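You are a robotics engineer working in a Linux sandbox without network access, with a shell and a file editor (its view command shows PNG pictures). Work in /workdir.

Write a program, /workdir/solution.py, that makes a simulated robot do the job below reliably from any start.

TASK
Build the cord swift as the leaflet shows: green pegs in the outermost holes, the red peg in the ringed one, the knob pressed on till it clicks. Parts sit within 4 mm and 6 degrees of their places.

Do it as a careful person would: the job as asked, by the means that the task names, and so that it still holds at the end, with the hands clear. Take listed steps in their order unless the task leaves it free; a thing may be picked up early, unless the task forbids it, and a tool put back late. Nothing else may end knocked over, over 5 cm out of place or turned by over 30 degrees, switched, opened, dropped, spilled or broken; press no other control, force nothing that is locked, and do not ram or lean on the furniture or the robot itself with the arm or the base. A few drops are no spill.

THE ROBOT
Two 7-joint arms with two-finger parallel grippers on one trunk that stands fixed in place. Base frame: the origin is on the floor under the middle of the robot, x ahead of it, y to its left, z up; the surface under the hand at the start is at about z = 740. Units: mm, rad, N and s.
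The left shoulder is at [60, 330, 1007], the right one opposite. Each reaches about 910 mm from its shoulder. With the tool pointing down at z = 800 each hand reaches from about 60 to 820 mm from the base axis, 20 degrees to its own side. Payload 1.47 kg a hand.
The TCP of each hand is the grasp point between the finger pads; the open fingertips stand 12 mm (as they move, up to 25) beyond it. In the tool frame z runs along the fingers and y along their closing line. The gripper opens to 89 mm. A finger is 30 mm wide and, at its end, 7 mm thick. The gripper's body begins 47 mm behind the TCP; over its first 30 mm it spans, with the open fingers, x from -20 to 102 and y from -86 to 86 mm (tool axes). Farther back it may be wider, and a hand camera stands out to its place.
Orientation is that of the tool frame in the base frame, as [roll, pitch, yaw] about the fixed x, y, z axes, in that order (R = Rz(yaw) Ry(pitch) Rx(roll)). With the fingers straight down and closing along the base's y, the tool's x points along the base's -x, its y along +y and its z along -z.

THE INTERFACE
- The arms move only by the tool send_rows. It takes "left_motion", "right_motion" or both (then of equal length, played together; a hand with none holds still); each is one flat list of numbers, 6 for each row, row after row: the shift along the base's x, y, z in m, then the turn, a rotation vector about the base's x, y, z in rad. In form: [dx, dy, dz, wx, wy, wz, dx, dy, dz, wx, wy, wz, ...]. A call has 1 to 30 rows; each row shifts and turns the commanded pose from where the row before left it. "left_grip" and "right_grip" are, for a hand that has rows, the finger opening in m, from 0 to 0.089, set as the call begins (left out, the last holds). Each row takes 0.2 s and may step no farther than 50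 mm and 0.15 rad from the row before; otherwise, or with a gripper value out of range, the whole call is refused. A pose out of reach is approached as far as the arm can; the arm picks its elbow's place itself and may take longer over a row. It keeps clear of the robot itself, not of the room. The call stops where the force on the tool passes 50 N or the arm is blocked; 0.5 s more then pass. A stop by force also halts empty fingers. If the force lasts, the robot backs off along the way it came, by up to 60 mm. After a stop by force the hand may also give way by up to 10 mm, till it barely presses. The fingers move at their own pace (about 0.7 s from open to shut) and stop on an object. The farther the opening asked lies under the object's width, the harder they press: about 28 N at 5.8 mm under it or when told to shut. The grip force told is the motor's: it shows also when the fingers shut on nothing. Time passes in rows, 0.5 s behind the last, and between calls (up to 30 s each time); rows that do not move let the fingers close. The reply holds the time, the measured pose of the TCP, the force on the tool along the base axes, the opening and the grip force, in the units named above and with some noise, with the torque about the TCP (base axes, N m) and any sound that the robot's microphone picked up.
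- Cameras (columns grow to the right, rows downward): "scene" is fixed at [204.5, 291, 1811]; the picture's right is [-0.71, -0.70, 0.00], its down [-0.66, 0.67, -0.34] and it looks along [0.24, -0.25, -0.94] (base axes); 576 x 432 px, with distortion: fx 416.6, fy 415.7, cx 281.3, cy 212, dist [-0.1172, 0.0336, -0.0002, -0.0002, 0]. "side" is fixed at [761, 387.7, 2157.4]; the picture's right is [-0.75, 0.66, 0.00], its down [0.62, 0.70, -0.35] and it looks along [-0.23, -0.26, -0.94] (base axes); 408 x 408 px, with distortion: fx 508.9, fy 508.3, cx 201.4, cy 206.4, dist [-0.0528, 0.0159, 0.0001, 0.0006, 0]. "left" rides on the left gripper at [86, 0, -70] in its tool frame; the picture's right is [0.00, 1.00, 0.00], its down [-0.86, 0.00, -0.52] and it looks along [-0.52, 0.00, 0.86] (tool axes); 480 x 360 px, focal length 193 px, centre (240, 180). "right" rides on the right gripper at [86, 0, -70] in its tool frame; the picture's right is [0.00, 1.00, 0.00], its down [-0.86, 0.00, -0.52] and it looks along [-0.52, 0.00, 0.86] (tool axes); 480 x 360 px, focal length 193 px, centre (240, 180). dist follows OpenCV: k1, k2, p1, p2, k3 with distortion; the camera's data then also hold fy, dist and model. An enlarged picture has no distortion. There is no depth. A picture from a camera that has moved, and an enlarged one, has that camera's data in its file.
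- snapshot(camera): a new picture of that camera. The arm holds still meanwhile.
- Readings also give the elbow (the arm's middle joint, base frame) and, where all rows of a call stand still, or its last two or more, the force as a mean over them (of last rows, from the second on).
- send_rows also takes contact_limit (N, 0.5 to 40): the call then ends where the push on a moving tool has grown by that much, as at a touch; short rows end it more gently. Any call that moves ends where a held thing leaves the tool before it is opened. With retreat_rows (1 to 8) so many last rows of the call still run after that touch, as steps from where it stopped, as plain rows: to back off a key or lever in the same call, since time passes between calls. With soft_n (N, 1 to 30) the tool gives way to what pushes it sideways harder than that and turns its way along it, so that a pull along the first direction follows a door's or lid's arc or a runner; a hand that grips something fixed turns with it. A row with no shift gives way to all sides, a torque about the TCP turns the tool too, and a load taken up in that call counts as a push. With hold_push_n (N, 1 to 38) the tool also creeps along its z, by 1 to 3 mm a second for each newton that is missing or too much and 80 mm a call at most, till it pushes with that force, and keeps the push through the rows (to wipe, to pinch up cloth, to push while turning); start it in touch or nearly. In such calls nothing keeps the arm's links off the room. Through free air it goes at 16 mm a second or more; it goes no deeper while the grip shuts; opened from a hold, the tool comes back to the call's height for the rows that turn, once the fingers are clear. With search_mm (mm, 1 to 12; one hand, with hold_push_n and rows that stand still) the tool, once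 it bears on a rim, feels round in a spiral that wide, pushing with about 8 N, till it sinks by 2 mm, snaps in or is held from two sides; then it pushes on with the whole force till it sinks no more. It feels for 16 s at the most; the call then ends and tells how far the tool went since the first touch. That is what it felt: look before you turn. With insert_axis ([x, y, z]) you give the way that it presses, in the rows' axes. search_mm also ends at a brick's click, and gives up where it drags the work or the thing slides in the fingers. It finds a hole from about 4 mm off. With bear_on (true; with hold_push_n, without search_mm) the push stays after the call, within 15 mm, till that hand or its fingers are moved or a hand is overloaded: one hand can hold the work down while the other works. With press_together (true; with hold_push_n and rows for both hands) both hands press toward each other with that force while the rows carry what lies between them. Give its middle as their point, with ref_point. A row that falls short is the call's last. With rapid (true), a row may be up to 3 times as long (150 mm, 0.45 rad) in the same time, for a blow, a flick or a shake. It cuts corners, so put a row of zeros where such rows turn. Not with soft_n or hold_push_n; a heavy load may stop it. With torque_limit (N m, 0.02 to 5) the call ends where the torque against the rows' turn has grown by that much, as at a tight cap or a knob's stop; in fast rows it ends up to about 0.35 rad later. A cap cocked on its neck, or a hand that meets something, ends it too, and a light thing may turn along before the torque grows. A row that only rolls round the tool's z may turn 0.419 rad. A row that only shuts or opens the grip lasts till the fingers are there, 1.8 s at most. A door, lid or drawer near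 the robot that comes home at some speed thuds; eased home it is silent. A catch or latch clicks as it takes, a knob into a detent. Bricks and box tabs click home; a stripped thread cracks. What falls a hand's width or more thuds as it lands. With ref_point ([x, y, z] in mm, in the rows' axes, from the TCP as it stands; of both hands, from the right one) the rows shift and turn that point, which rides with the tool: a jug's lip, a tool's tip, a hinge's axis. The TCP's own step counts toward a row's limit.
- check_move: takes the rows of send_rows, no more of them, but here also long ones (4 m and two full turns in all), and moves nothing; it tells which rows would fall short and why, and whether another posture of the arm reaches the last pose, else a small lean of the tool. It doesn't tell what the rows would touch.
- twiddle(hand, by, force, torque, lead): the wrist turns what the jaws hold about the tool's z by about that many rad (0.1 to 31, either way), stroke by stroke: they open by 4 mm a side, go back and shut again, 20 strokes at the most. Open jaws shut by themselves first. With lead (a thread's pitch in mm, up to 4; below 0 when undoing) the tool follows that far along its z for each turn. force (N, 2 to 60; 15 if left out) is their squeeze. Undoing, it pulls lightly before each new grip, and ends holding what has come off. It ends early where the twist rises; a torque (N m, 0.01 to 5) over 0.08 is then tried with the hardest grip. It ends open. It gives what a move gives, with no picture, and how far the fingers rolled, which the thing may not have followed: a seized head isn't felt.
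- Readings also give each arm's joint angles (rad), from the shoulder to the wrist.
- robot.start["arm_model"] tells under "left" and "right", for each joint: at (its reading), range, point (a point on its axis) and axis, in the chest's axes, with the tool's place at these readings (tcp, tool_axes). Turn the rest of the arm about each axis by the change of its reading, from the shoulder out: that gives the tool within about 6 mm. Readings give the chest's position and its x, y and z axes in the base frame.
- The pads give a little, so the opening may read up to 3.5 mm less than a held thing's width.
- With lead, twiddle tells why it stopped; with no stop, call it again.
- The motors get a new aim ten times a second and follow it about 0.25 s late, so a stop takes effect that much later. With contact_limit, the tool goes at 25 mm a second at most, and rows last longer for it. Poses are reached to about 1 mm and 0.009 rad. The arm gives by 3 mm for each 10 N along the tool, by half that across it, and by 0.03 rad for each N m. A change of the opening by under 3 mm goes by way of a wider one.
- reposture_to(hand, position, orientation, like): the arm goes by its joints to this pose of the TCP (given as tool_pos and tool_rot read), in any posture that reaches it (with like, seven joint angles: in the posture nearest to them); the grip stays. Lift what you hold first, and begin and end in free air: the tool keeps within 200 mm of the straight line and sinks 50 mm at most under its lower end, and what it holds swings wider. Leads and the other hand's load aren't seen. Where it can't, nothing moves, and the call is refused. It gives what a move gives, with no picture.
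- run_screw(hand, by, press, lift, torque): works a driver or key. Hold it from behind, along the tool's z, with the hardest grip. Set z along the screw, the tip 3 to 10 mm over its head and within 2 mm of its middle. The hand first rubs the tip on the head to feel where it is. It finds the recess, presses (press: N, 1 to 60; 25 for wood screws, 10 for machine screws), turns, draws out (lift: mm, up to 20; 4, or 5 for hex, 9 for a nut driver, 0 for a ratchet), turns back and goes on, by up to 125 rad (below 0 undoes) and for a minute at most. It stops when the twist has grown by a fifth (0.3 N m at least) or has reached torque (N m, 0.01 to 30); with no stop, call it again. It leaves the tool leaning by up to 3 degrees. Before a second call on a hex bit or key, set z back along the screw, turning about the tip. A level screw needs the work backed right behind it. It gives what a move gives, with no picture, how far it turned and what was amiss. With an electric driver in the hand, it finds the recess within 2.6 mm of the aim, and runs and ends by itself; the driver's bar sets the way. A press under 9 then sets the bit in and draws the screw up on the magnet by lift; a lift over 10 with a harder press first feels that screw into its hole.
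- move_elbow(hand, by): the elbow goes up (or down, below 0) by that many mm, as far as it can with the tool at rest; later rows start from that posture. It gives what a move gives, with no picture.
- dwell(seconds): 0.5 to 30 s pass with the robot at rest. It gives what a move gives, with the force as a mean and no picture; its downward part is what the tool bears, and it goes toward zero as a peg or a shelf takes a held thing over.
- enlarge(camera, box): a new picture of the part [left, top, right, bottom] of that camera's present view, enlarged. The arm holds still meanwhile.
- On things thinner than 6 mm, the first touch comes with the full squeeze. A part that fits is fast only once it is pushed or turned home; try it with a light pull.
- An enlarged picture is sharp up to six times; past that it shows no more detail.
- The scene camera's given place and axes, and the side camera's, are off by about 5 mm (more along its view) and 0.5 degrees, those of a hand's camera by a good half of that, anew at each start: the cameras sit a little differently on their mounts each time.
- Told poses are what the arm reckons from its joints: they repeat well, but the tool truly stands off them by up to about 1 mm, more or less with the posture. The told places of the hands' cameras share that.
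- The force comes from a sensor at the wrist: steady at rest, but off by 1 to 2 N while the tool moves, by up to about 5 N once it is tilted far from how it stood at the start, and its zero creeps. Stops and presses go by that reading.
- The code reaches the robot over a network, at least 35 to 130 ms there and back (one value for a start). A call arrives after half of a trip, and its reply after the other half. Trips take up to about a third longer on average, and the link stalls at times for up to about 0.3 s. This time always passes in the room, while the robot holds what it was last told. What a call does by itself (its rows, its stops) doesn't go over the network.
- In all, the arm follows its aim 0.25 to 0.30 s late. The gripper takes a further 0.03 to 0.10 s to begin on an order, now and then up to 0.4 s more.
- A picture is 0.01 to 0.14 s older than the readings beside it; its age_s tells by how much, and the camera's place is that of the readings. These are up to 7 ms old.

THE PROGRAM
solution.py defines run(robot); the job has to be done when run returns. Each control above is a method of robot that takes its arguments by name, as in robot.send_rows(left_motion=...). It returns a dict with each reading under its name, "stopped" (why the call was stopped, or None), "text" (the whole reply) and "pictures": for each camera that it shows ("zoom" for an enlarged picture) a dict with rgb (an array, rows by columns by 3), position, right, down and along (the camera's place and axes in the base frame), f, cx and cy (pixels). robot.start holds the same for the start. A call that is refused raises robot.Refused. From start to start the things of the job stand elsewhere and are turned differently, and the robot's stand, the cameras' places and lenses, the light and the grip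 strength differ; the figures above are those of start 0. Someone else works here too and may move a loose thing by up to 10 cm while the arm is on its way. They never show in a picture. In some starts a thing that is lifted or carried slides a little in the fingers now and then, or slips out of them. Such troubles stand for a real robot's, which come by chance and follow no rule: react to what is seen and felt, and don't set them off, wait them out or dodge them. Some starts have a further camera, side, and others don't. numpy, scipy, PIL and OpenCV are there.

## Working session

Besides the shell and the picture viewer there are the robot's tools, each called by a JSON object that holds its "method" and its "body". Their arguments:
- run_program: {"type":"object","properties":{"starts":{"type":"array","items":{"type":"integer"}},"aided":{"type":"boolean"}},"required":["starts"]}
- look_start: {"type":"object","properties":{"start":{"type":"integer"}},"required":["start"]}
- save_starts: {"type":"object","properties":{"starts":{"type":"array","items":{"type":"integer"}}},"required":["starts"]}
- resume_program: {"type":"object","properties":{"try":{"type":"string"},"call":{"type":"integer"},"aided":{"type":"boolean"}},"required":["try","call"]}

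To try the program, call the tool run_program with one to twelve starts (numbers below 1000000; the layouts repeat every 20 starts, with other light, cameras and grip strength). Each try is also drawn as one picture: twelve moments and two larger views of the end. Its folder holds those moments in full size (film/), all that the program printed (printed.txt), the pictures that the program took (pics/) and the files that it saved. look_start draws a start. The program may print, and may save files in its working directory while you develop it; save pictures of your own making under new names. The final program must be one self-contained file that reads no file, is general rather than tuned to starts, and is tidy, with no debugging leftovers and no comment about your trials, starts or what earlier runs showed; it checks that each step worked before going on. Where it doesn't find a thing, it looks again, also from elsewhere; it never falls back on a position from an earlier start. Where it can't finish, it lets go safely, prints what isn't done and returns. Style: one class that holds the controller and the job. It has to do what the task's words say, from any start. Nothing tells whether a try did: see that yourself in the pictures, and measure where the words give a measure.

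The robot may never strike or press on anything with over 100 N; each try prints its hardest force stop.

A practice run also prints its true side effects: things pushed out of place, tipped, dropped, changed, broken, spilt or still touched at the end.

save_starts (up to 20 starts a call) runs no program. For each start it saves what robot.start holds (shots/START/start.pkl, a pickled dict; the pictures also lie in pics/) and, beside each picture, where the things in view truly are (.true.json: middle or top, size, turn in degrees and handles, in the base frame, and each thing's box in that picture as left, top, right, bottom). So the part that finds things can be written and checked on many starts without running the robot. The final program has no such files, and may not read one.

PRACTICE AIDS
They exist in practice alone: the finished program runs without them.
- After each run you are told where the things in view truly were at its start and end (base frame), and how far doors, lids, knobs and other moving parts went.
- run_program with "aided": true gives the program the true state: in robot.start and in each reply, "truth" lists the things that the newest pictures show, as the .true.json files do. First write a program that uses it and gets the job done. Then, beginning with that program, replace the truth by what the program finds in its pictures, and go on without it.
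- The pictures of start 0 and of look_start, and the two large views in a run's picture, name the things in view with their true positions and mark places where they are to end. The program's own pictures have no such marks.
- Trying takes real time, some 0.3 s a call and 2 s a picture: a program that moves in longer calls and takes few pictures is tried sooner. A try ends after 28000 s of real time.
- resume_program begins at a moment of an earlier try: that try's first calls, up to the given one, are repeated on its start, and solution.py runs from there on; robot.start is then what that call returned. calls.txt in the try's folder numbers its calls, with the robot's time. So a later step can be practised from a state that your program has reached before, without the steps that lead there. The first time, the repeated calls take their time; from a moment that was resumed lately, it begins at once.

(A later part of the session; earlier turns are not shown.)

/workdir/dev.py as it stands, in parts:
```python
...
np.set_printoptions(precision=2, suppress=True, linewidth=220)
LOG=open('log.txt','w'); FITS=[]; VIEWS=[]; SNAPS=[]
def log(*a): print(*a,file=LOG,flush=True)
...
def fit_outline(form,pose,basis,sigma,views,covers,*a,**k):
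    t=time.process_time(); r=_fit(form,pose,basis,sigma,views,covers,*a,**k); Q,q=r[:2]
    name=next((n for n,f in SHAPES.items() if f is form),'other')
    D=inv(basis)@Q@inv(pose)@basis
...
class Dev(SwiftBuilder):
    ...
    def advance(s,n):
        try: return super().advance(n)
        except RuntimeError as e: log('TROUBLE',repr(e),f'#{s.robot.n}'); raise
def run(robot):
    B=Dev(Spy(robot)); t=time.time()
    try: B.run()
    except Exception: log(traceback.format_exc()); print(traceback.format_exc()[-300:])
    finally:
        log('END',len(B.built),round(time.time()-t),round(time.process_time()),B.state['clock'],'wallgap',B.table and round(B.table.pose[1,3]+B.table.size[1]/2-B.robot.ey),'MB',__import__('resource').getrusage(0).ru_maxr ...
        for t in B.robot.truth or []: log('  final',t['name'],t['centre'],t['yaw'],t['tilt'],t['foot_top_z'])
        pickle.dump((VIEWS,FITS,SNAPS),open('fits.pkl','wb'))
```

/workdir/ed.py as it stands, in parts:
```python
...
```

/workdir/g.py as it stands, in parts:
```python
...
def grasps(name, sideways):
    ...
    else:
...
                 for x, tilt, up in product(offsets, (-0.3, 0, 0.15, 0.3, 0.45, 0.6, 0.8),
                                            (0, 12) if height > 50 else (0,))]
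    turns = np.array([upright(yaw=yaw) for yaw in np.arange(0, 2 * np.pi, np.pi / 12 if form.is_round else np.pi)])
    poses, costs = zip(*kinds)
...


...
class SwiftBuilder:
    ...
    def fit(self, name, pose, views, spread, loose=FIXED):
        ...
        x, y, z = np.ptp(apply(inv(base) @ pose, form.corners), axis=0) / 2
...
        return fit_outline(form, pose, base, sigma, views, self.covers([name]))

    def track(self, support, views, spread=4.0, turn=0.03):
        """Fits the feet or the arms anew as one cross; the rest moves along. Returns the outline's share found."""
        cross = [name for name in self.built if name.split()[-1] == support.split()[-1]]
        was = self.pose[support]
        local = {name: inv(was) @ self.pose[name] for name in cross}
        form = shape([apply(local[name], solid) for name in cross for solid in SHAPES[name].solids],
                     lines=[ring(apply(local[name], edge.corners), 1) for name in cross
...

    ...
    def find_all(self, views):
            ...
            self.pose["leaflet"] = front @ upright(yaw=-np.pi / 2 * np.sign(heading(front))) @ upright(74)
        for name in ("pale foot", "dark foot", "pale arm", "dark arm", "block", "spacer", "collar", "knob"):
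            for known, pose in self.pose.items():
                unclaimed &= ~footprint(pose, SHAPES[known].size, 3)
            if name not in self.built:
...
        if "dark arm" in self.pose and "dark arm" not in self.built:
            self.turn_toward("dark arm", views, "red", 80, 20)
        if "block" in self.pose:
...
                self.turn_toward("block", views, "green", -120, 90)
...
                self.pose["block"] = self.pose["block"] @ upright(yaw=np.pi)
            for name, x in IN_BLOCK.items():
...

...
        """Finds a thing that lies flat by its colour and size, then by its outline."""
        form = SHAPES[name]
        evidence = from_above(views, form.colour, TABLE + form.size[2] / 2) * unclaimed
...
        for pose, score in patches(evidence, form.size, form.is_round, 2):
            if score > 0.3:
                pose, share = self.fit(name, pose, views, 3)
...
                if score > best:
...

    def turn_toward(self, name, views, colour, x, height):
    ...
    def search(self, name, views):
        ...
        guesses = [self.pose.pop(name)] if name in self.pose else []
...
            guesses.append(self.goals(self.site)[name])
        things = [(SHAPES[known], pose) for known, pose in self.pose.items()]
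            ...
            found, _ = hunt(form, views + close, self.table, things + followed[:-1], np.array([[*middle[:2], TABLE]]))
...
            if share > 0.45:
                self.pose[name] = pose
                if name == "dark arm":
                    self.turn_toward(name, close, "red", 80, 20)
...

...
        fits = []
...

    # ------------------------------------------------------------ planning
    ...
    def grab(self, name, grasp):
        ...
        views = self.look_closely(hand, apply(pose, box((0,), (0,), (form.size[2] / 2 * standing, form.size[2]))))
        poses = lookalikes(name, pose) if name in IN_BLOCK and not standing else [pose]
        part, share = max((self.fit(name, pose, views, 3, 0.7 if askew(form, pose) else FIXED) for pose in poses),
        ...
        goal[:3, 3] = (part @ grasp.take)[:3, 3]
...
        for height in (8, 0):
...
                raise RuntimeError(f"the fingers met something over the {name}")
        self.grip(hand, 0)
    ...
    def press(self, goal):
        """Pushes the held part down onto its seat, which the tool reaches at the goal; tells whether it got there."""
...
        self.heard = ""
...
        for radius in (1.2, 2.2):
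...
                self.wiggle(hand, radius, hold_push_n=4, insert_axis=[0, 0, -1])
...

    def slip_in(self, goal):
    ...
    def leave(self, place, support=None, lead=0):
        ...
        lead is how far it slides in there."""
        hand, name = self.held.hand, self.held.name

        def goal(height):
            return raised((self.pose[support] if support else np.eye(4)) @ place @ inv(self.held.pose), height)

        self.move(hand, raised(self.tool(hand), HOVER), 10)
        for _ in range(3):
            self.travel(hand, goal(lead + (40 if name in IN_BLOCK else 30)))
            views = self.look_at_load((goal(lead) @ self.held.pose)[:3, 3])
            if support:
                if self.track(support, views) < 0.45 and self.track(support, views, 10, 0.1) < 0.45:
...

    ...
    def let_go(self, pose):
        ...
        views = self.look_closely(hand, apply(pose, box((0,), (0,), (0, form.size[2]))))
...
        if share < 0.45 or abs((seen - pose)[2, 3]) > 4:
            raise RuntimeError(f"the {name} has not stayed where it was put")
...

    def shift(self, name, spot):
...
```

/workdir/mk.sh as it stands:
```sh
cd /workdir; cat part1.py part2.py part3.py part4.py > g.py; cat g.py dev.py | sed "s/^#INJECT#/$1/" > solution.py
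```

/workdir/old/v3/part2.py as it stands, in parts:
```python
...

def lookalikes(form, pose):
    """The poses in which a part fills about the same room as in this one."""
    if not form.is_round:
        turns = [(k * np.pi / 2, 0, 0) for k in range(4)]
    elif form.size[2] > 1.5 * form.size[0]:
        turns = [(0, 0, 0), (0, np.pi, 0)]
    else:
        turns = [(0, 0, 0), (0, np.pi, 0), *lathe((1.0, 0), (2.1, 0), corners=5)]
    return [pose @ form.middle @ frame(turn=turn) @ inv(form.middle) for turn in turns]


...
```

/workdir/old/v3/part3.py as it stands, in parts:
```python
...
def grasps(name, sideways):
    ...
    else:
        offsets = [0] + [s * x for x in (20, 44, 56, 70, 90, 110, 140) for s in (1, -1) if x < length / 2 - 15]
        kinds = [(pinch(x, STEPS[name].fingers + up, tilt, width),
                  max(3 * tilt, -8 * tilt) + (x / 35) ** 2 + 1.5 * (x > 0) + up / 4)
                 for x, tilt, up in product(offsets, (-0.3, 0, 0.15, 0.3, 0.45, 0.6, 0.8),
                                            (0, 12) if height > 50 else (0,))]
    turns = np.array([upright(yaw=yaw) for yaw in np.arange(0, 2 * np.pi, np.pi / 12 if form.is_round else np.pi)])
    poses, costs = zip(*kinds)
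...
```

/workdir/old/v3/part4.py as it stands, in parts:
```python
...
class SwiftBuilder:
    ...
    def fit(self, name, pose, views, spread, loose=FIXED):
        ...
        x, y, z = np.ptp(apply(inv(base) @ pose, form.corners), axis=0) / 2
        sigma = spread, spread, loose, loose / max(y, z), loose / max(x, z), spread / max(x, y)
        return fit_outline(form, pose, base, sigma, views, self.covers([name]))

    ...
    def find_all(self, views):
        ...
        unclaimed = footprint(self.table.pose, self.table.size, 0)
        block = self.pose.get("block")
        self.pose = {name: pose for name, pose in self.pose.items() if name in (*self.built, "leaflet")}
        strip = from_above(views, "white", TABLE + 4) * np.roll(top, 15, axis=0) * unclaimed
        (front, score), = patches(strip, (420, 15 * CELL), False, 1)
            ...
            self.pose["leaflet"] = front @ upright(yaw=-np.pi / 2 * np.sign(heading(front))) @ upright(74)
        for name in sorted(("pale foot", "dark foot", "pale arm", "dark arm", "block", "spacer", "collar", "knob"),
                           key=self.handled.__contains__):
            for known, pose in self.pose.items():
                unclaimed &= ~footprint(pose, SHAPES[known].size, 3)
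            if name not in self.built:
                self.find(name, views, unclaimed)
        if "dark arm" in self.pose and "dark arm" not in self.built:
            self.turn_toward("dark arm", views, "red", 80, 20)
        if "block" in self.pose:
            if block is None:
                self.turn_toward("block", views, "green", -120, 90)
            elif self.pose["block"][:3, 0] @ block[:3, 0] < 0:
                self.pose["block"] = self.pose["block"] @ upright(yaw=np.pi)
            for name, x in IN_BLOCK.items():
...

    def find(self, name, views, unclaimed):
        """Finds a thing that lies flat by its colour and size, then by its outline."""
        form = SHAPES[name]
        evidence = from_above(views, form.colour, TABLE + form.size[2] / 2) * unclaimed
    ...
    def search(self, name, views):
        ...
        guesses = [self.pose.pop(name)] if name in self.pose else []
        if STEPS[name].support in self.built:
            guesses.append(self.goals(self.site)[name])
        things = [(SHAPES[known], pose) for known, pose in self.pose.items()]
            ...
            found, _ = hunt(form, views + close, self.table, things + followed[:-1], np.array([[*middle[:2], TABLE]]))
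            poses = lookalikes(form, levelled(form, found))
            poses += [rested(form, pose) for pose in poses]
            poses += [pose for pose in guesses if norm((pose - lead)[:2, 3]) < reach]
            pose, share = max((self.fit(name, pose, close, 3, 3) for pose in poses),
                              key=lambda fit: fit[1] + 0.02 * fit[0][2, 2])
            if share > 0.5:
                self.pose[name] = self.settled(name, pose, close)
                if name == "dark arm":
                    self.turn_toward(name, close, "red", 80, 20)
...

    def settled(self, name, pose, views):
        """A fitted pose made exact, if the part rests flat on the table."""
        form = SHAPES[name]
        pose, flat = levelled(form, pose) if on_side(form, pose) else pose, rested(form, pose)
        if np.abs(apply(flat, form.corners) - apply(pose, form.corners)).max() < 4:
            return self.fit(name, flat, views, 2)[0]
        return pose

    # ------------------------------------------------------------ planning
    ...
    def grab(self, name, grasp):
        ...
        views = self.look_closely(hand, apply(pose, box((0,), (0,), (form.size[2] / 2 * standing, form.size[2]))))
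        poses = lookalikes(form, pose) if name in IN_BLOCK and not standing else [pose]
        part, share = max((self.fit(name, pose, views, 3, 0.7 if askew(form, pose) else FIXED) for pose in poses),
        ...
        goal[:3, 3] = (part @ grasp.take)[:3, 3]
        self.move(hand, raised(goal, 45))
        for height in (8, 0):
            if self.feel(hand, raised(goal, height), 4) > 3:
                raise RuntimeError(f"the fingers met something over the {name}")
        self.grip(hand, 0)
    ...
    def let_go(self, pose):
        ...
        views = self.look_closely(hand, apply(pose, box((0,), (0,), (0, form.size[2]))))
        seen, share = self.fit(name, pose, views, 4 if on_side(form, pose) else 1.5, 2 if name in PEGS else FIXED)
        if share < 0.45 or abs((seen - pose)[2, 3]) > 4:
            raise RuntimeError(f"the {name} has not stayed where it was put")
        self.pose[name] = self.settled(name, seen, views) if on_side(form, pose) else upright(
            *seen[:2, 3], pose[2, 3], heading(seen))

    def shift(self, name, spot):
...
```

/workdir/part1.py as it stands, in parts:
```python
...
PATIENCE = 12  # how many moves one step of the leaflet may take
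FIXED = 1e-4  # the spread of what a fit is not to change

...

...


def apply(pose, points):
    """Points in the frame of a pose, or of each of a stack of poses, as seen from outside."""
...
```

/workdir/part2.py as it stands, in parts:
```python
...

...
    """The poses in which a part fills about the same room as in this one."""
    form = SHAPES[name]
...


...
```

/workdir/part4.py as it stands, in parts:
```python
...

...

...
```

```bash
cd /workdir && mkdir -p old/v3 && cp part?.py dev.py old/v3/ && python - <<'E'
from ed import edit
edit('part1.py',
'''def apply(pose, points):''',
'''def drawn_back(tool, by):
    """A tool pose moved upward within the plane of its fingers."""
    return frame(by * ((0, 0, 1) - tool[2, 1] * tool[:3, 1])) @ tool


def apply(pose, points):''')
edit('part2.py',
'''def lookalikes(form, pose):
    """The poses in which a part fills about the same room as in this one."""
    if not form.is_round:
        turns = [(k * np.pi / 2, 0, 0) for k in range(4)]
    elif form.size[2] > 1.5 * form.size[0]:
        turns = [(0, 0, 0), (0, np.pi, 0)]
    else:
        turns = [(0, 0, 0), (0, np.pi, 0), *lathe((1.0, 0), (2.1, 0), corners=5)]
    return [pose @ form.middle @ frame(turn=turn) @ inv(form.middle) for turn in turns]
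''',
'''def lookalikes(name, pose):
    """The poses in which a part fills about the same room as in this one."""
    form = SHAPES[name]
    middle, turns = levelled(form, pose) @ form.middle, [(0, 0, 0)]
    if name in IN_BLOCK:
        turns += [(0, np.pi, 0)]
    elif form.is_round:
        middle = frame(middle[:3, 3])
        turns += [] if name == "knob" else [*lathe((0.6, 0), corners=5), *lathe((1.3, 0), corners=7)]
    return [middle @ frame(turn=turn) @ inv(form.middle) for turn in turns]
''')
edit('part3.py',
'''        offsets = [0] + [s * x for x in (20, 44, 56, 70, 90, 110, 140) for s in (1, -1) if x < length / 2 - 15]
        kinds = [(pinch(x, STEPS[name].fingers + up, tilt, width),
                  max(3 * tilt, -8 * tilt) + (x / 35) ** 2 + 1.5 * (x > 0) + up / 4)
                 for x, tilt, up in product(offsets, (-0.3, 0, 0.15, 0.3, 0.45, 0.6, 0.8),
                                            (0, 12) if height > 50 else (0,))]
''',
'''        offsets = {0: 0, -7: 5} if form.is_round and width > 20 else {
            x: (x / 35) ** 2 + 1.5 * (x > 0) for x in np.outer((0, 20, 44, 56, 70, 90, 110, 140), (1, -1)).flat
            if abs(x) <= max(length / 2 - 15, 0)}
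        kinds = [(pinch(x, STEPS[name].fingers + up, tilt, width), offsets[x] + max(3 * tilt, -8 * tilt) + up / 4)
                 for x, tilt, up in product(offsets, (-0.3, 0, 0.15, 0.3, 0.45, 0.6, 0.8),
                                            (0, 12) if height > 50 else (0,))]
''')
edit('part4.py',
'''        sigma = spread, spread, loose, loose / max(y, z), loose / max(x, z), spread / max(x, y)
''',
'''        rock = FIXED if name == "knob" else loose
        sigma = spread, spread, loose, rock / max(y, z), rock / max(x, z), spread / max(x, y)
''',
'''        block = self.pose.get("block")
        self.pose = {name: pose for name, pose in self.pose.items() if name in (*self.built, "leaflet")}
''',
'''        was = self.pose
        self.pose = {name: pose for name, pose in was.items() if name in (*self.built, "leaflet")}
''',
'''        for name in sorted(("pale foot", "dark foot", "pale arm", "dark arm", "block", "spacer", "collar", "knob"),
                           key=self.handled.__contains__):
''',
'''        for name in ("pale foot", "dark foot", "pale arm", "dark arm", "block", "spacer", "collar", "knob"):
''',
'''                self.find(name, views, unclaimed)
''','''                self.find(name, views, unclaimed, was.get(name))
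''',
'''            if block is None:
                self.turn_toward("block", views, "green", -120, 90)
            elif self.pose["block"][:3, 0] @ block[:3, 0] < 0:
''','''            if "block" not in was:
                self.turn_toward("block", views, "green", -120, 90)
            elif self.pose["block"][:3, 0] @ was["block"][:3, 0] < 0:
''',
'''    def find(self, name, views, unclaimed):
        """Finds a thing that lies flat by its colour and size, then by its outline."""
''','''    def find(self, name, views, unclaimed, last_seen):
        """Finds a thing that lies flat by its colour and size, then by its outline."""
''',
'''        best = 0.1
        for pose, score in patches(evidence, form.size, form.is_round, 2):
            if score > 0.3:
                pose, share = self.fit(name, pose, views, 3)
                if score * share**2 > best:
                    best, self.pose[name] = score * share**2, pose
''','''        best = 0.16 if name in self.handled else 0.1
        for pose, score in patches(evidence, form.size, form.is_round, 2):
            if score > 0.3:
                pose, share = self.fit(name, pose, views, 3)
                unmoved = name not in self.handled and last_seen is not None and norm((pose - last_seen)[:2, 3]) < 12
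                score *= share**2 * (2 if unmoved else 1)
                if score > best:
                    best, self.pose[name] = score, pose
''',
'''        if STEPS[name].support in self.built:
            guesses''','''        if STEPS[name].support in self.built and name != "knob":
            guesses''',
'''            poses = lookalikes(form, levelled(form, found))
            poses += [rested(form, pose) for pose in poses]
            poses += [pose for pose in guesses if norm((pose - lead)[:2, 3]) < reach]
            pose, share = max((self.fit(name, pose, close, 3, 3) for pose in poses),
                              key=lambda fit: fit[1] + 0.02 * fit[0][2, 2])
            if share > 0.5:
                self.pose[name] = self.settled(name, pose, close)
''','''            near = [pose for pose in guesses if norm((pose - lead)[:2, 3]) < reach]
            pose, share = self.fit_anyhow(name, lookalikes(name, found) + near, close)
            if share > 0.45:
                self.pose[name] = pose
''',
'''    def settled(self, name, pose, views):
        """A fitted pose made exact, if the part rests flat on the table."""
        form = SHAPES[name]
        pose, flat = levelled(form, pose) if on_side(form, pose) else pose, rested(form, pose)
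        if np.abs(apply(flat, form.corners) - apply(pose, form.corners)).max() < 4:
            return self.fit(name, flat, views, 2)[0]
        return pose
''','''    def fit_anyhow(self, name, poses, views):
        """The best fit from any of the poses: the part lies flat on the table, or else another thing props it."""
        form, props = SHAPES[name], self.obstacles(self.pose)[1:]
        fits = []
        for pose in poses:
            fits.append(self.fit(name, rested(form, pose), views, 4))
            pose, share = self.fit(name, self.fit(name, pose, views, 3, 3)[0], views, 3, 3)
            fits.append(self.fit(name, rested(form, pose), views, 2))
            if clearances(apply(pose, form.skin), props).min() < 5:
                fits.append((levelled(form, pose) if on_side(form, pose) else pose, share - 0.05))
        return max(fits, key=lambda fit: fit[1] + 0.02 * fit[0][2, 2])
''',
'''        poses = lookalikes(form, pose) if''','''        poses = lookalikes(name, pose) if''',
'''        self.move(hand, raised(goal, 45))
        for height in (8, 0):
            if self.feel(hand, raised(goal, height), 4) > 3:
''','''        self.move(hand, drawn_back(goal, 45))
        for height in (8, 0):
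            if self.feel(hand, drawn_back(goal, height), 4) > 3:
''',
'''        hand, name = self.held.hand, self.held.name
        self.heard = ""
        push = 15 if name == "knob" else 3.5
        short = self.feel(hand, raised(goal, -3), push) - 3
        for radius in (1.2, 2.2):
            if short > 2 and "snap" not in self.heard:
                self.wiggle(hand, radius, hold_push_n=4, insert_axis=[0, 0, -1])
                short = self.feel(hand, raised(goal, -3), push) - 3
        return "snap" in self.heard or short < (1 if name == "knob" else 4.5)
''','''        hand, clicks = self.held.hand, self.held.name == "knob"
        self.heard = ""
        short = self.feel(hand, raised(goal, -3), 3.5) - 3
        for radius in (1.2, 2.2):
            if short > (5 if clicks else 2):
                self.wiggle(hand, radius, hold_push_n=4, insert_axis=[0, 0, -1])
                short = self.feel(hand, raised(goal, -3), 3.5) - 3
        if not clicks:
            return short < 4.5
        if short < 7 and "snap" not in self.heard:
            short = self.feel(hand, raised(goal, -4), 15) - 4
        return "snap" in self.heard or short < 0.5
''',
'''        seen, share = self.fit(name, pose, views, 4 if on_side(form, pose) else 1.5, 2 if name in PEGS else FIXED)
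''','''        lying = on_side(form, pose)
        seen, share = self.fit(name, pose, views, 4 if lying else 1.5, 2 if name in PEGS and not lying else FIXED)
''',
'''        self.pose[name] = self.settled(name, seen, views) if on_side(form, pose) else upright(
            *seen[:2, 3], pose[2, 3], heading(seen))
''','''        self.pose[name] = seen if lying else upright(*seen[:2, 3], pose[2, 3], heading(seen))
''')
E
sh mk.sh && cat > q8.py <<'E'
# replay whole searches offline with the recorded close tours: python q8.py RUN...
import fv,sys,glob,numpy as np,g as G,time
from g import *
np.set_printoptions(precision=0,suppress=True,linewidth=200)
for run in sys.argv[1:]:
  for d in sorted(glob.glob('runs/'+run+'*')):
    try: V,F,S=fv.load(d)
    except Exception: continue
    seen=Counter()
    for k,s in enumerate(S):
        n=s['tag']
        if n=='survey': continue
        seen[n]+=1
        if seen[n]>3: continue
        form=SHAPES[n]; vs=[fv.view(V,i) for i in s['views']]
        end=S[k+1]['view'] if k+1<len(S) else len(V)
        cl=[i for i in range(s['view'],end) if V[i]['focal']>200]; N=len(vs)
        tours=[cl[i:i+N] for i in range(0,len(cl),N)]
        class B(SwiftBuilder):
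            def tour(b,points=None):
                if not tours: raise RuntimeError('no tour')
                def miss(t): return np.median([norm(project(fv.view(V,i),points.mean(0)[None])[0]-(240,180)) for i in t])
                return [fv.view(V,i) for i in min(tours,key=miss)]
            def fit_anyhow(b,*a):
                r=super().fit_anyhow(*a); b.q.append(round(r[1],2)); return r
        b=B(SimpleNamespace(start={})); b.table=s['table']; b.pose=dict(s['pose']); b.built=list(s['built']); b.site=s['site']; b.q=[]
        t=time.time()
        try: b.search(n,vs)
        except RuntimeError: pass
        tr=[(t['centre'],t['tilt']) for v in s['views'] for t in V[v]['truth'] or [] if n.split()[0] in t['name'] and n.rstrip(' 1234').split()[-1] in t['name']]
        if n in b.pose:
            m=(b.pose[n]@form.middle)[:3,3]; c,tl=min(tr,key=lambda t:norm(m-t[0])) if tr else (m*0,-1)
            print(d[5:],k,n,b.q,'err',m-c,'lean',round(np.degrees(lean(b.pose[n]))),tl,'z',c[2],f'{time.time()-t:.0f}s',flush=True)
        else: print(d[5:],k,n,b.q,'NOTFOUND',tr[-1:],flush=True)
E
timeout 570 python q8.py 023
```

```text
023_start100 1 collar [0.55] err [-1.  1. -0.] lean 0 0 z 745.0 17s
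023_start100 3 collar [0.49] err [-0.  1.  0.] lean 0 0 z 745.0 19s
023_start100 5 collar [0.35, 0.38, 0.4, 0.29] NOTFOUND [([254.0, -352.0, 745.0], 0)]
023_start100 13 knob [0.78] err [-1.  0. -1.] lean 0 0 z 754.0 6s
023_start109 1 collar [0.65] err [-0.  0.  0.] lean 0 0 z 745.0 29s
023_start116 1 pale foot [0.74] err [ 1. -1.  2.] lean 14 14 z 780.0 12s
023_start116 3 spacer [0.56] err [ 1. -1. -0.] lean 0 0 z 750.0 35s
023_start116 5 knob [0.74] err [ 1.  0. -0.] lean 0 0 z 754.0 7s
023_start126 1 spacer [0.48] err [0. 2. 0.] lean 0 0 z 750.0 43s
023_start185 1 pale foot [0.75] err [-0. -0.  0.] lean 0 0 z 754.0 15s
023_start185 3 pale foot [0.74] err [1. 0. 0.] lean 0 0 z 754.0 14s
023_start185 5 dark arm [0.7] err [-0. -0.  0.] lean 0 0 z 750.0 16s
023_start185 7 collar [0.57] err [-1.  0.  0.] lean 0 0 z 745.0 32s
023_start185 9 knob [0.57] err [-1. -0. -0.] lean 0 0 z 754.0 6s
023_start185 11 knob [0.53] err [-2.  0. -0.] lean 0 0 z 754.0 6s
023_start185 13 knob [0.69] err [2. 1. 3.] lean 0 131 z 754.0 7s
023_start187 1 dark foot [0.77] err [ 1. -1.  0.] lean 0 0 z 754.0 15s
023_start187 3 pale arm [0.58] err [ 1. -0.  0.] lean 0 0 z 750.0 16s
023_start25 1 dark foot [0.4, 0.63] err [ 1. -1. -0.] lean 19 19 z 773.0 18s
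023_start25 3 dark foot [0.52] err [-1. -0. -9.] lean 19 19 z 773.0 13s
023_start25 5 dark foot [0.58] err [-1. -0. -4.] lean 19 19 z 772.0 9s
023_start25 9 pale arm [0.64] err [1. 0. 1.] lean 8 8 z 774.0 17s
023_start47 1 spacer [0.56] err [ 2.  1. -0.] lean 0 0 z 750.0 27s
```

```bash
cd /workdir && sed -i 's/r=super().fit_anyhow(\*a); b.q.append(round(r\[1\],2)); return r/r=super().fit_anyhow(*a); qs=[b.fit(a[0],r[0],[v],1,1)[1] for v in a[2]]; b.q.append((round(r[1],2),round(float(np.median([q for q in qs if q>0] or [0])),2))); return r/' q8.py && (timeout 570 python q8.py 016 > /tmp/a.txt & timeout 570 python q8.py 023_start100 023_start126 023_start25 023_start185 023_start47 > /tmp/b.txt; wait); cat /tmp/a.txt /tmp/b.txt | cut -c1-170
```

```text
016_start0 1 collar [(0.6, 0.87)] err [-2. -1.  0.] lean 0 0 z 745.0 22s
016_start0 3 green peg 1 [(0.84, 0.96)] err [-0.  0. -1.] lean 0 0 z 803.0 13s
016_start11 1 axle [(0.61, 0.87)] err [-1. -0. -3.] lean 1 0 z 792.0 18s
016_start11 3 green peg 1 [(0.58, 0.79)] err [-5. 23. -0.] lean 90 90 z 747.0 12s
016_start11 5 green peg 1 [(0.8, 0.94)] err [-2.  1. -0.] lean 90 90 z 747.0 13s
016_start11 7 green peg 1 [(0.75, 0.93)] err [-2.  1. -0.] lean 90 90 z 747.0 11s
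016_start2 1 green peg 2 [(0.43, 0.96)] NOTFOUND [([672.0, -266.0, 803.0], 0)]
016_start2 3 green peg 4 [(0.51, 0.98)] err [-1.  1.  0.] lean 0 0 z 795.0 12s
016_start3 1 green peg 2 [(0.6, 0.95)] err [2. 1. 3.] lean 0 0 z 849.0 14s
016_start3 3 green peg 4 [(0.54, 0.98)] err [2. 2. 1.] lean 6 7 z 803.0 12s
016_start3 5 red peg [(0.55, 1.0)] err [1. 1. 0.] lean 0 0 z 770.0 9s
016_start3 7 red peg [(0.53, 1.0)] err [1. 1. 0.] lean 0 0 z 770.0 11s
016_start7 1 green peg 1 [(0.59, 0.98)] err [1. 1. 0.] lean 0 0 z 849.0 13s
016_start7 3 green peg 3 [(0.77, 0.94)] err [1. 1. 1.] lean 0 0 z 849.0 14s
016_start7 5 green peg 4 [(0.71, 0.98)] err [1. 0. 0.] lean 0 0 z 795.0 11s
023_start100 1 collar [(0.55, 0.86)] err [-1.  1. -0.] lean 0 0 z 745.0 23s
023_start100 3 collar [(0.49, 0.88)] err [-0.  1.  0.] lean 0 0 z 745.0 27s
023_start100 5 collar [(0.35, 0.44), (0.38, 0.41), (0.4, 0.39), (0.29, 0.29)] NOTFOUND [([254.0, -352.0, 745.0], 0)]
023_start100 13 knob [(0.78, 1.0)] err [-1.  0. -1.] lean 0 0 z 754.0 7s
023_start126 1 spacer [(0.48, 0.86)] err [0. 2. 0.] lean 0 0 z 750.0 63s
023_start25 1 dark foot [(0.4, 0.8), (0.63, 0.95)] err [ 1. -1. -0.] lean 19 19 z 773.0 17s
023_start25 3 dark foot [(0.52, 0.83)] err [-1. -0. -9.] lean 19 19 z 773.0 13s
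023_start25 5 dark foot [(0.58, 0.91)] err [-1. -0. -4.] lean 19 19 z 772.0 8s
023_start25 9 pale arm [(0.64, 0.79)] err [1. 0. 1.] lean 8 8 z 774.0 15s
023_start185 1 pale foot [(0.75, 0.92)] err [-0. -0.  0.] lean 0 0 z 754.0 14s
023_start185 3 pale foot [(0.74, 0.92)] err [1. 0. 0.] lean 0 0 z 754.0 13s
023_start185 5 dark arm [(0.7, 0.87)] err [-0. -0.  0.] lean 0 0 z 750.0 15s
023_start185 7 collar [(0.57, 0.87)] err [-1.  0.  0.] lean 0 0 z 745.0 26s
023_start185 9 knob [(0.57, 1.0)] err [-1. -0. -0.] lean 0 0 z 754.0 5s
023_start185 11 knob [(0.53, 1.0)] err [-2.  0. -0.] lean 0 0 z 754.0 5s
023_start185 13 knob [(0.69, 0.82)] err [2. 1. 3.] lean 0 131 z 754.0 6s
023_start47 1 spacer [(0.56, 0.86)] err [ 2.  1. -0.] lean 0 0 z 750.0 27s
```

```bash
cd /workdir && python - <<'E'
from ed import edit
edit('part2.py','''    middle, turns = levelled(form, pose) @ form.middle, [(0, 0, 0)]
    if name in IN_BLOCK:
        turns += [(0, np.pi, 0)]
    elif form.is_round:
        middle = frame(middle[:3, 3])
        turns += [] if name == "knob" else [*lathe((0.6, 0), corners=5), *lathe((1.3, 0), corners=7)]
    return [middle @ frame(turn=turn) @ inv(form.middle) for turn in turns]
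''','''    middle = levelled(form, pose) @ form.middle
    if not form.is_round:
        middles = [raised(middle, height) for height in (0, 10, 20)]
    elif name in IN_BLOCK:
        middles = [middle, middle @ frame(turn=(0, np.pi, 0))]
    else:
        tipped = [] if name == "knob" else [*lathe((0.6, 0), corners=5), *lathe((1.3, 0), corners=5)]
        middles = [frame(middle[:3, 3], turn) for turn in [(0, 0, 0), *tipped]]
    return [middle @ inv(form.middle) for middle in middles]
''')
edit('part4.py','''            pose, share = self.fit_anyhow(name, lookalikes(name, found) + near, close)
            if share > 0.45:
''','''            pose = self.fit_anyhow(name, lookalikes(name, found) + near, close)
            if self.presence(name, pose, close) > 0.65:
''',
'''        return max(fits, key=lambda fit: fit[1] + 0.02 * fit[0][2, 2])
''','''        return max(fits, key=lambda fit: fit[1] + 0.02 * fit[0][2, 2])[0]
''',
'''    def track(self, support''','''    def presence(self, name, pose, views):
        """The share of a part's outline that a typical one of the views shows at about this pose."""
        shares = [self.fit(name, pose, [view], 1, 1)[1] for view in views]
        return np.median([share for share in shares if share > 0] or [0])

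    def track(self, support''')
E
sh mk.sh; cat > q9.py <<'E'
# presence of knob and pegs in surveys
import fv,sys,glob,numpy as np,g as G,time
from g import *
for d in sorted(glob.glob('runs/'+sys.argv[1]+'*')):
    try: V,F,S=fv.load(d)
    except Exception: continue
    ss=[k for k,s in enumerate(S) if s['tag']=='survey' and 'collar' in s['built']]
    for k in sorted({*ss[:1],*ss[-1:]}):
        s=S[k]; first=k
        while first>0 and S[first-1]['tag']!='survey': first-=1
        ids=S[first]['views'] if first<k else range(s['view']-8,s['view'])
        vs=[fv.view(V,i) for i in ids]
        b=SwiftBuilder(SimpleNamespace(start={})); b.table=s['table']; b.pose=dict(s['pose']); b.built=list(s['built'])
        go=b.goals(s['site'])
        print(d[5:].ljust(13),k,' '.join(f"{n[0]}{'+' if n in b.built else '-'}{b.presence(n,go[n],vs):.2f}/{b.fit(n,go[n],vs,2)[1]:.2f}" for n in ('knob',*PEGS)),flush=True)
E
python q9.py 023 > /tmp/a.txt & python q9.py 016 > /tmp/b.txt; wait; cat /tmp/a.txt /tmp/b.txt
```

```text
023_start100  14 k-0.38/0.40 g-0.19/0.20 g-0.11/0.13 g-0.06/0.02 g-0.04/0.01 r-0.21/0.21
023_start100  15 k+0.58/0.57 g+0.94/0.90 g+0.92/0.86 g+0.82/0.83 g+0.81/0.84 r+0.64/0.42
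023_start109  3 k+0.79/0.59 g+0.94/0.89 g+0.90/0.90 g+0.91/0.83 g+0.85/0.74 r+0.67/0.60
023_start116  6 k-0.46/0.43 g-0.11/0.10 g-0.20/0.18 g-0.00/0.00 g-0.05/0.02 r-0.24/0.22
023_start116  7 k+0.33/0.45 g+1.00/0.92 g+0.93/0.89 g+0.94/0.91 g+0.79/0.86 r+0.47/0.48
023_start126  3 k+0.67/0.73 g+0.91/0.87 g+1.00/0.91 g+0.85/0.81 g+0.87/0.86 r+0.50/0.37
023_start185  10 k-0.38/0.25 g-0.08/0.12 g-0.14/0.13 g-0.05/0.01 g-0.08/0.05 r-0.20/0.15
023_start185  31 k-0.29/0.42 g-0.08/0.12 g-0.12/0.14 g-0.00/0.00 g-0.05/0.03 r-0.20/0.20
023_start187  5 k+0.67/0.68 g+1.00/0.94 g+1.00/0.84 g+0.88/0.82 g+0.94/0.77 r+0.62/0.50
023_start25   11 k+0.54/0.61 g+0.96/0.93 g+0.94/0.84 g+0.85/0.86 g+0.97/0.89 r+0.74/0.54
023_start47   3 k+0.50/0.60 g+0.90/0.91 g+0.85/0.80 g+0.92/0.82 g+0.87/0.82 r+0.38/0.42
016_start0    4 k+0.68/0.59 g-0.14/0.08 g-0.05/0.04 g-0.00/0.00 g-0.04/0.01 r-0.21/0.20
016_start0    5 k+0.71/0.65 g+0.88/0.94 g+0.82/0.55 g+0.91/0.86 g+0.83/0.86 r+0.60/0.61
016_start11   4 k+0.62/0.71 g-0.11/0.08 g-0.10/0.06 g-0.00/0.01 g-0.12/0.03 r-0.33/0.36
016_start11   13 k+0.64/0.71 g-0.12/0.07 g+0.96/0.83 g+0.93/0.75 g+0.81/0.69 r+0.57/0.56
016_start2    2 k+0.81/0.62 g+0.94/0.90 g-0.12/0.08 g-0.06/0.02 g-0.00/0.00 r-0.26/0.36
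016_start2    5 k+0.67/0.56 g+0.89/0.87 g+0.96/0.78 g+0.91/0.93 g+0.88/0.85 r+0.53/0.50
016_start3    2 k+0.62/0.54 g+0.95/0.97 g-0.93/0.81 g-0.00/0.00 g-0.08/0.02 r-0.20/0.27
016_start3    9 k+0.62/0.53 g+0.96/0.97 g+0.90/0.79 g+0.88/0.79 g+0.88/0.87 r+0.40/0.43
016_start7    2 k+0.75/0.71 g-0.95/0.85 g-0.12/0.07 g-0.00/0.00 g-0.00/0.00 r-0.18/0.21
016_start7    7 k+0.79/0.70 g+0.95/0.83 g+0.88/0.88 g+0.95/0.89 g+0.91/0.83 r+0.59/0.53
```

```bash
cd /workdir && python - <<'E'
from ed import edit
edit('part4.py',
'''        for name in ("knob", *PEGS):
            if name in self.built and self.fit(name, self.pose[name], views, 2)[1] < 0.3:
                self.built.remove(name)
''','''        self.built = [name for name in self.built if name not in ("knob", *PEGS) or self.still_on(name, views)]
''',
'''    def find_all(self, views):''','''    def still_on(self, name, views):
        """Whether a part is still where it was put; in doubt it takes a closer look."""
        pose = self.pose[name]
        return (self.presence(name, pose, views) > 0.6
                or self.presence(name, pose, self.tour(apply(pose, SHAPES[name].corners))) > 0.55)

    def find_all(self, views):''',
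'''    def run(self):
        for _ in range(30):
            try:
                self.stand_clear()
                for hand in SIDE:
                    if hand not in self.mount:
                        self.unfold(hand)
                        self.calibrate(hand)
                        self.park(hand)
                self.survey()
                if not self.to_do():
                    break
                while self.to_do():
                    self.advance(self.to_do()[0])
            except (RuntimeError, self.robot.Refused) as trouble:
                print(f"Trouble: {trouble}")
                self.failures += [self.aim] if self.aim else []
''','''    def work(self):
        """Surveys the table and does the steps that are left; tells whether it found none."""
        for hand in SIDE:
            if hand not in self.mount:
                self.unfold(hand)
                self.calibrate(hand)
                self.park(hand)
        self.survey()
        finished = not self.to_do()
        while self.to_do():
            self.advance(self.to_do()[0])
        return finished

    def run(self):
        for rounds_left in reversed(range(ROUNDS)):
            try:
                self.stand_clear()
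                if rounds_left < 2 or self.work():
                    break
            except Exception as trouble:
                print(f"Trouble: {trouble}")
                self.failures += [self.aim] if self.aim else []
''')
edit('part1.py','''FIXED = 1e-4''','''ROUNDS = 30  # how often the table may be surveyed
FIXED = 1e-4''')
edit('dev.py',"""        except RuntimeError as e: log('TROUBLE',repr(e),f'#{s.robot.n}'); raise""","""        except RuntimeError as e: log('TROUBLE',repr(e),f'#{s.robot.n}'); raise
    def work(s):
        try: return super().work()
        except RuntimeError: raise
        except Exception: log('BUG',traceback.format_exc()); raise
    def presence(s,n,p,v):
        global QUIET; QUIET=True; r=super().presence(n,p,v); QUIET=False; log('    presence',n,round(r,2),round(v[0].focal)); return r
    def fit_anyhow(s,*a):
        global QUIET; QUIET=True; r=super().fit_anyhow(*a); QUIET=False; return r
    def press(s,goal):
        r=super().press(goal)
        if s.held.name=='knob': log('    knob pressed',r,repr(s.heard),(s.tool(s.held.hand)-goal)[:3,3])
        return r""",
"""    name=next((n for n,f in SHAPES""","""    if QUIET: return r
    name=next((n for n,f in SHAPES""",
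"LOG=open('log.txt','w');","QUIET=False; LOG=open('log.txt','w');")
E
sh mk.sh "INJECT={'axle':.6,'green peg':.35,'red peg':.6,'knob':.6,'collar':.5,'spacer':.3}"; timeout 500 python t7.py 101 102 2>&1 | tail -8 | cut -c1-200
```

```text
101 elbow 235(pale ar row) arms 244 park 77 q3 0.4 q5 0.6 q7 1.6 rp 9 short [] 
102 elbow 235(dark fo rp) arms 213 park 29 q3 0.5 q5 0.6 q7 1.6 rp 16 short [] 
```

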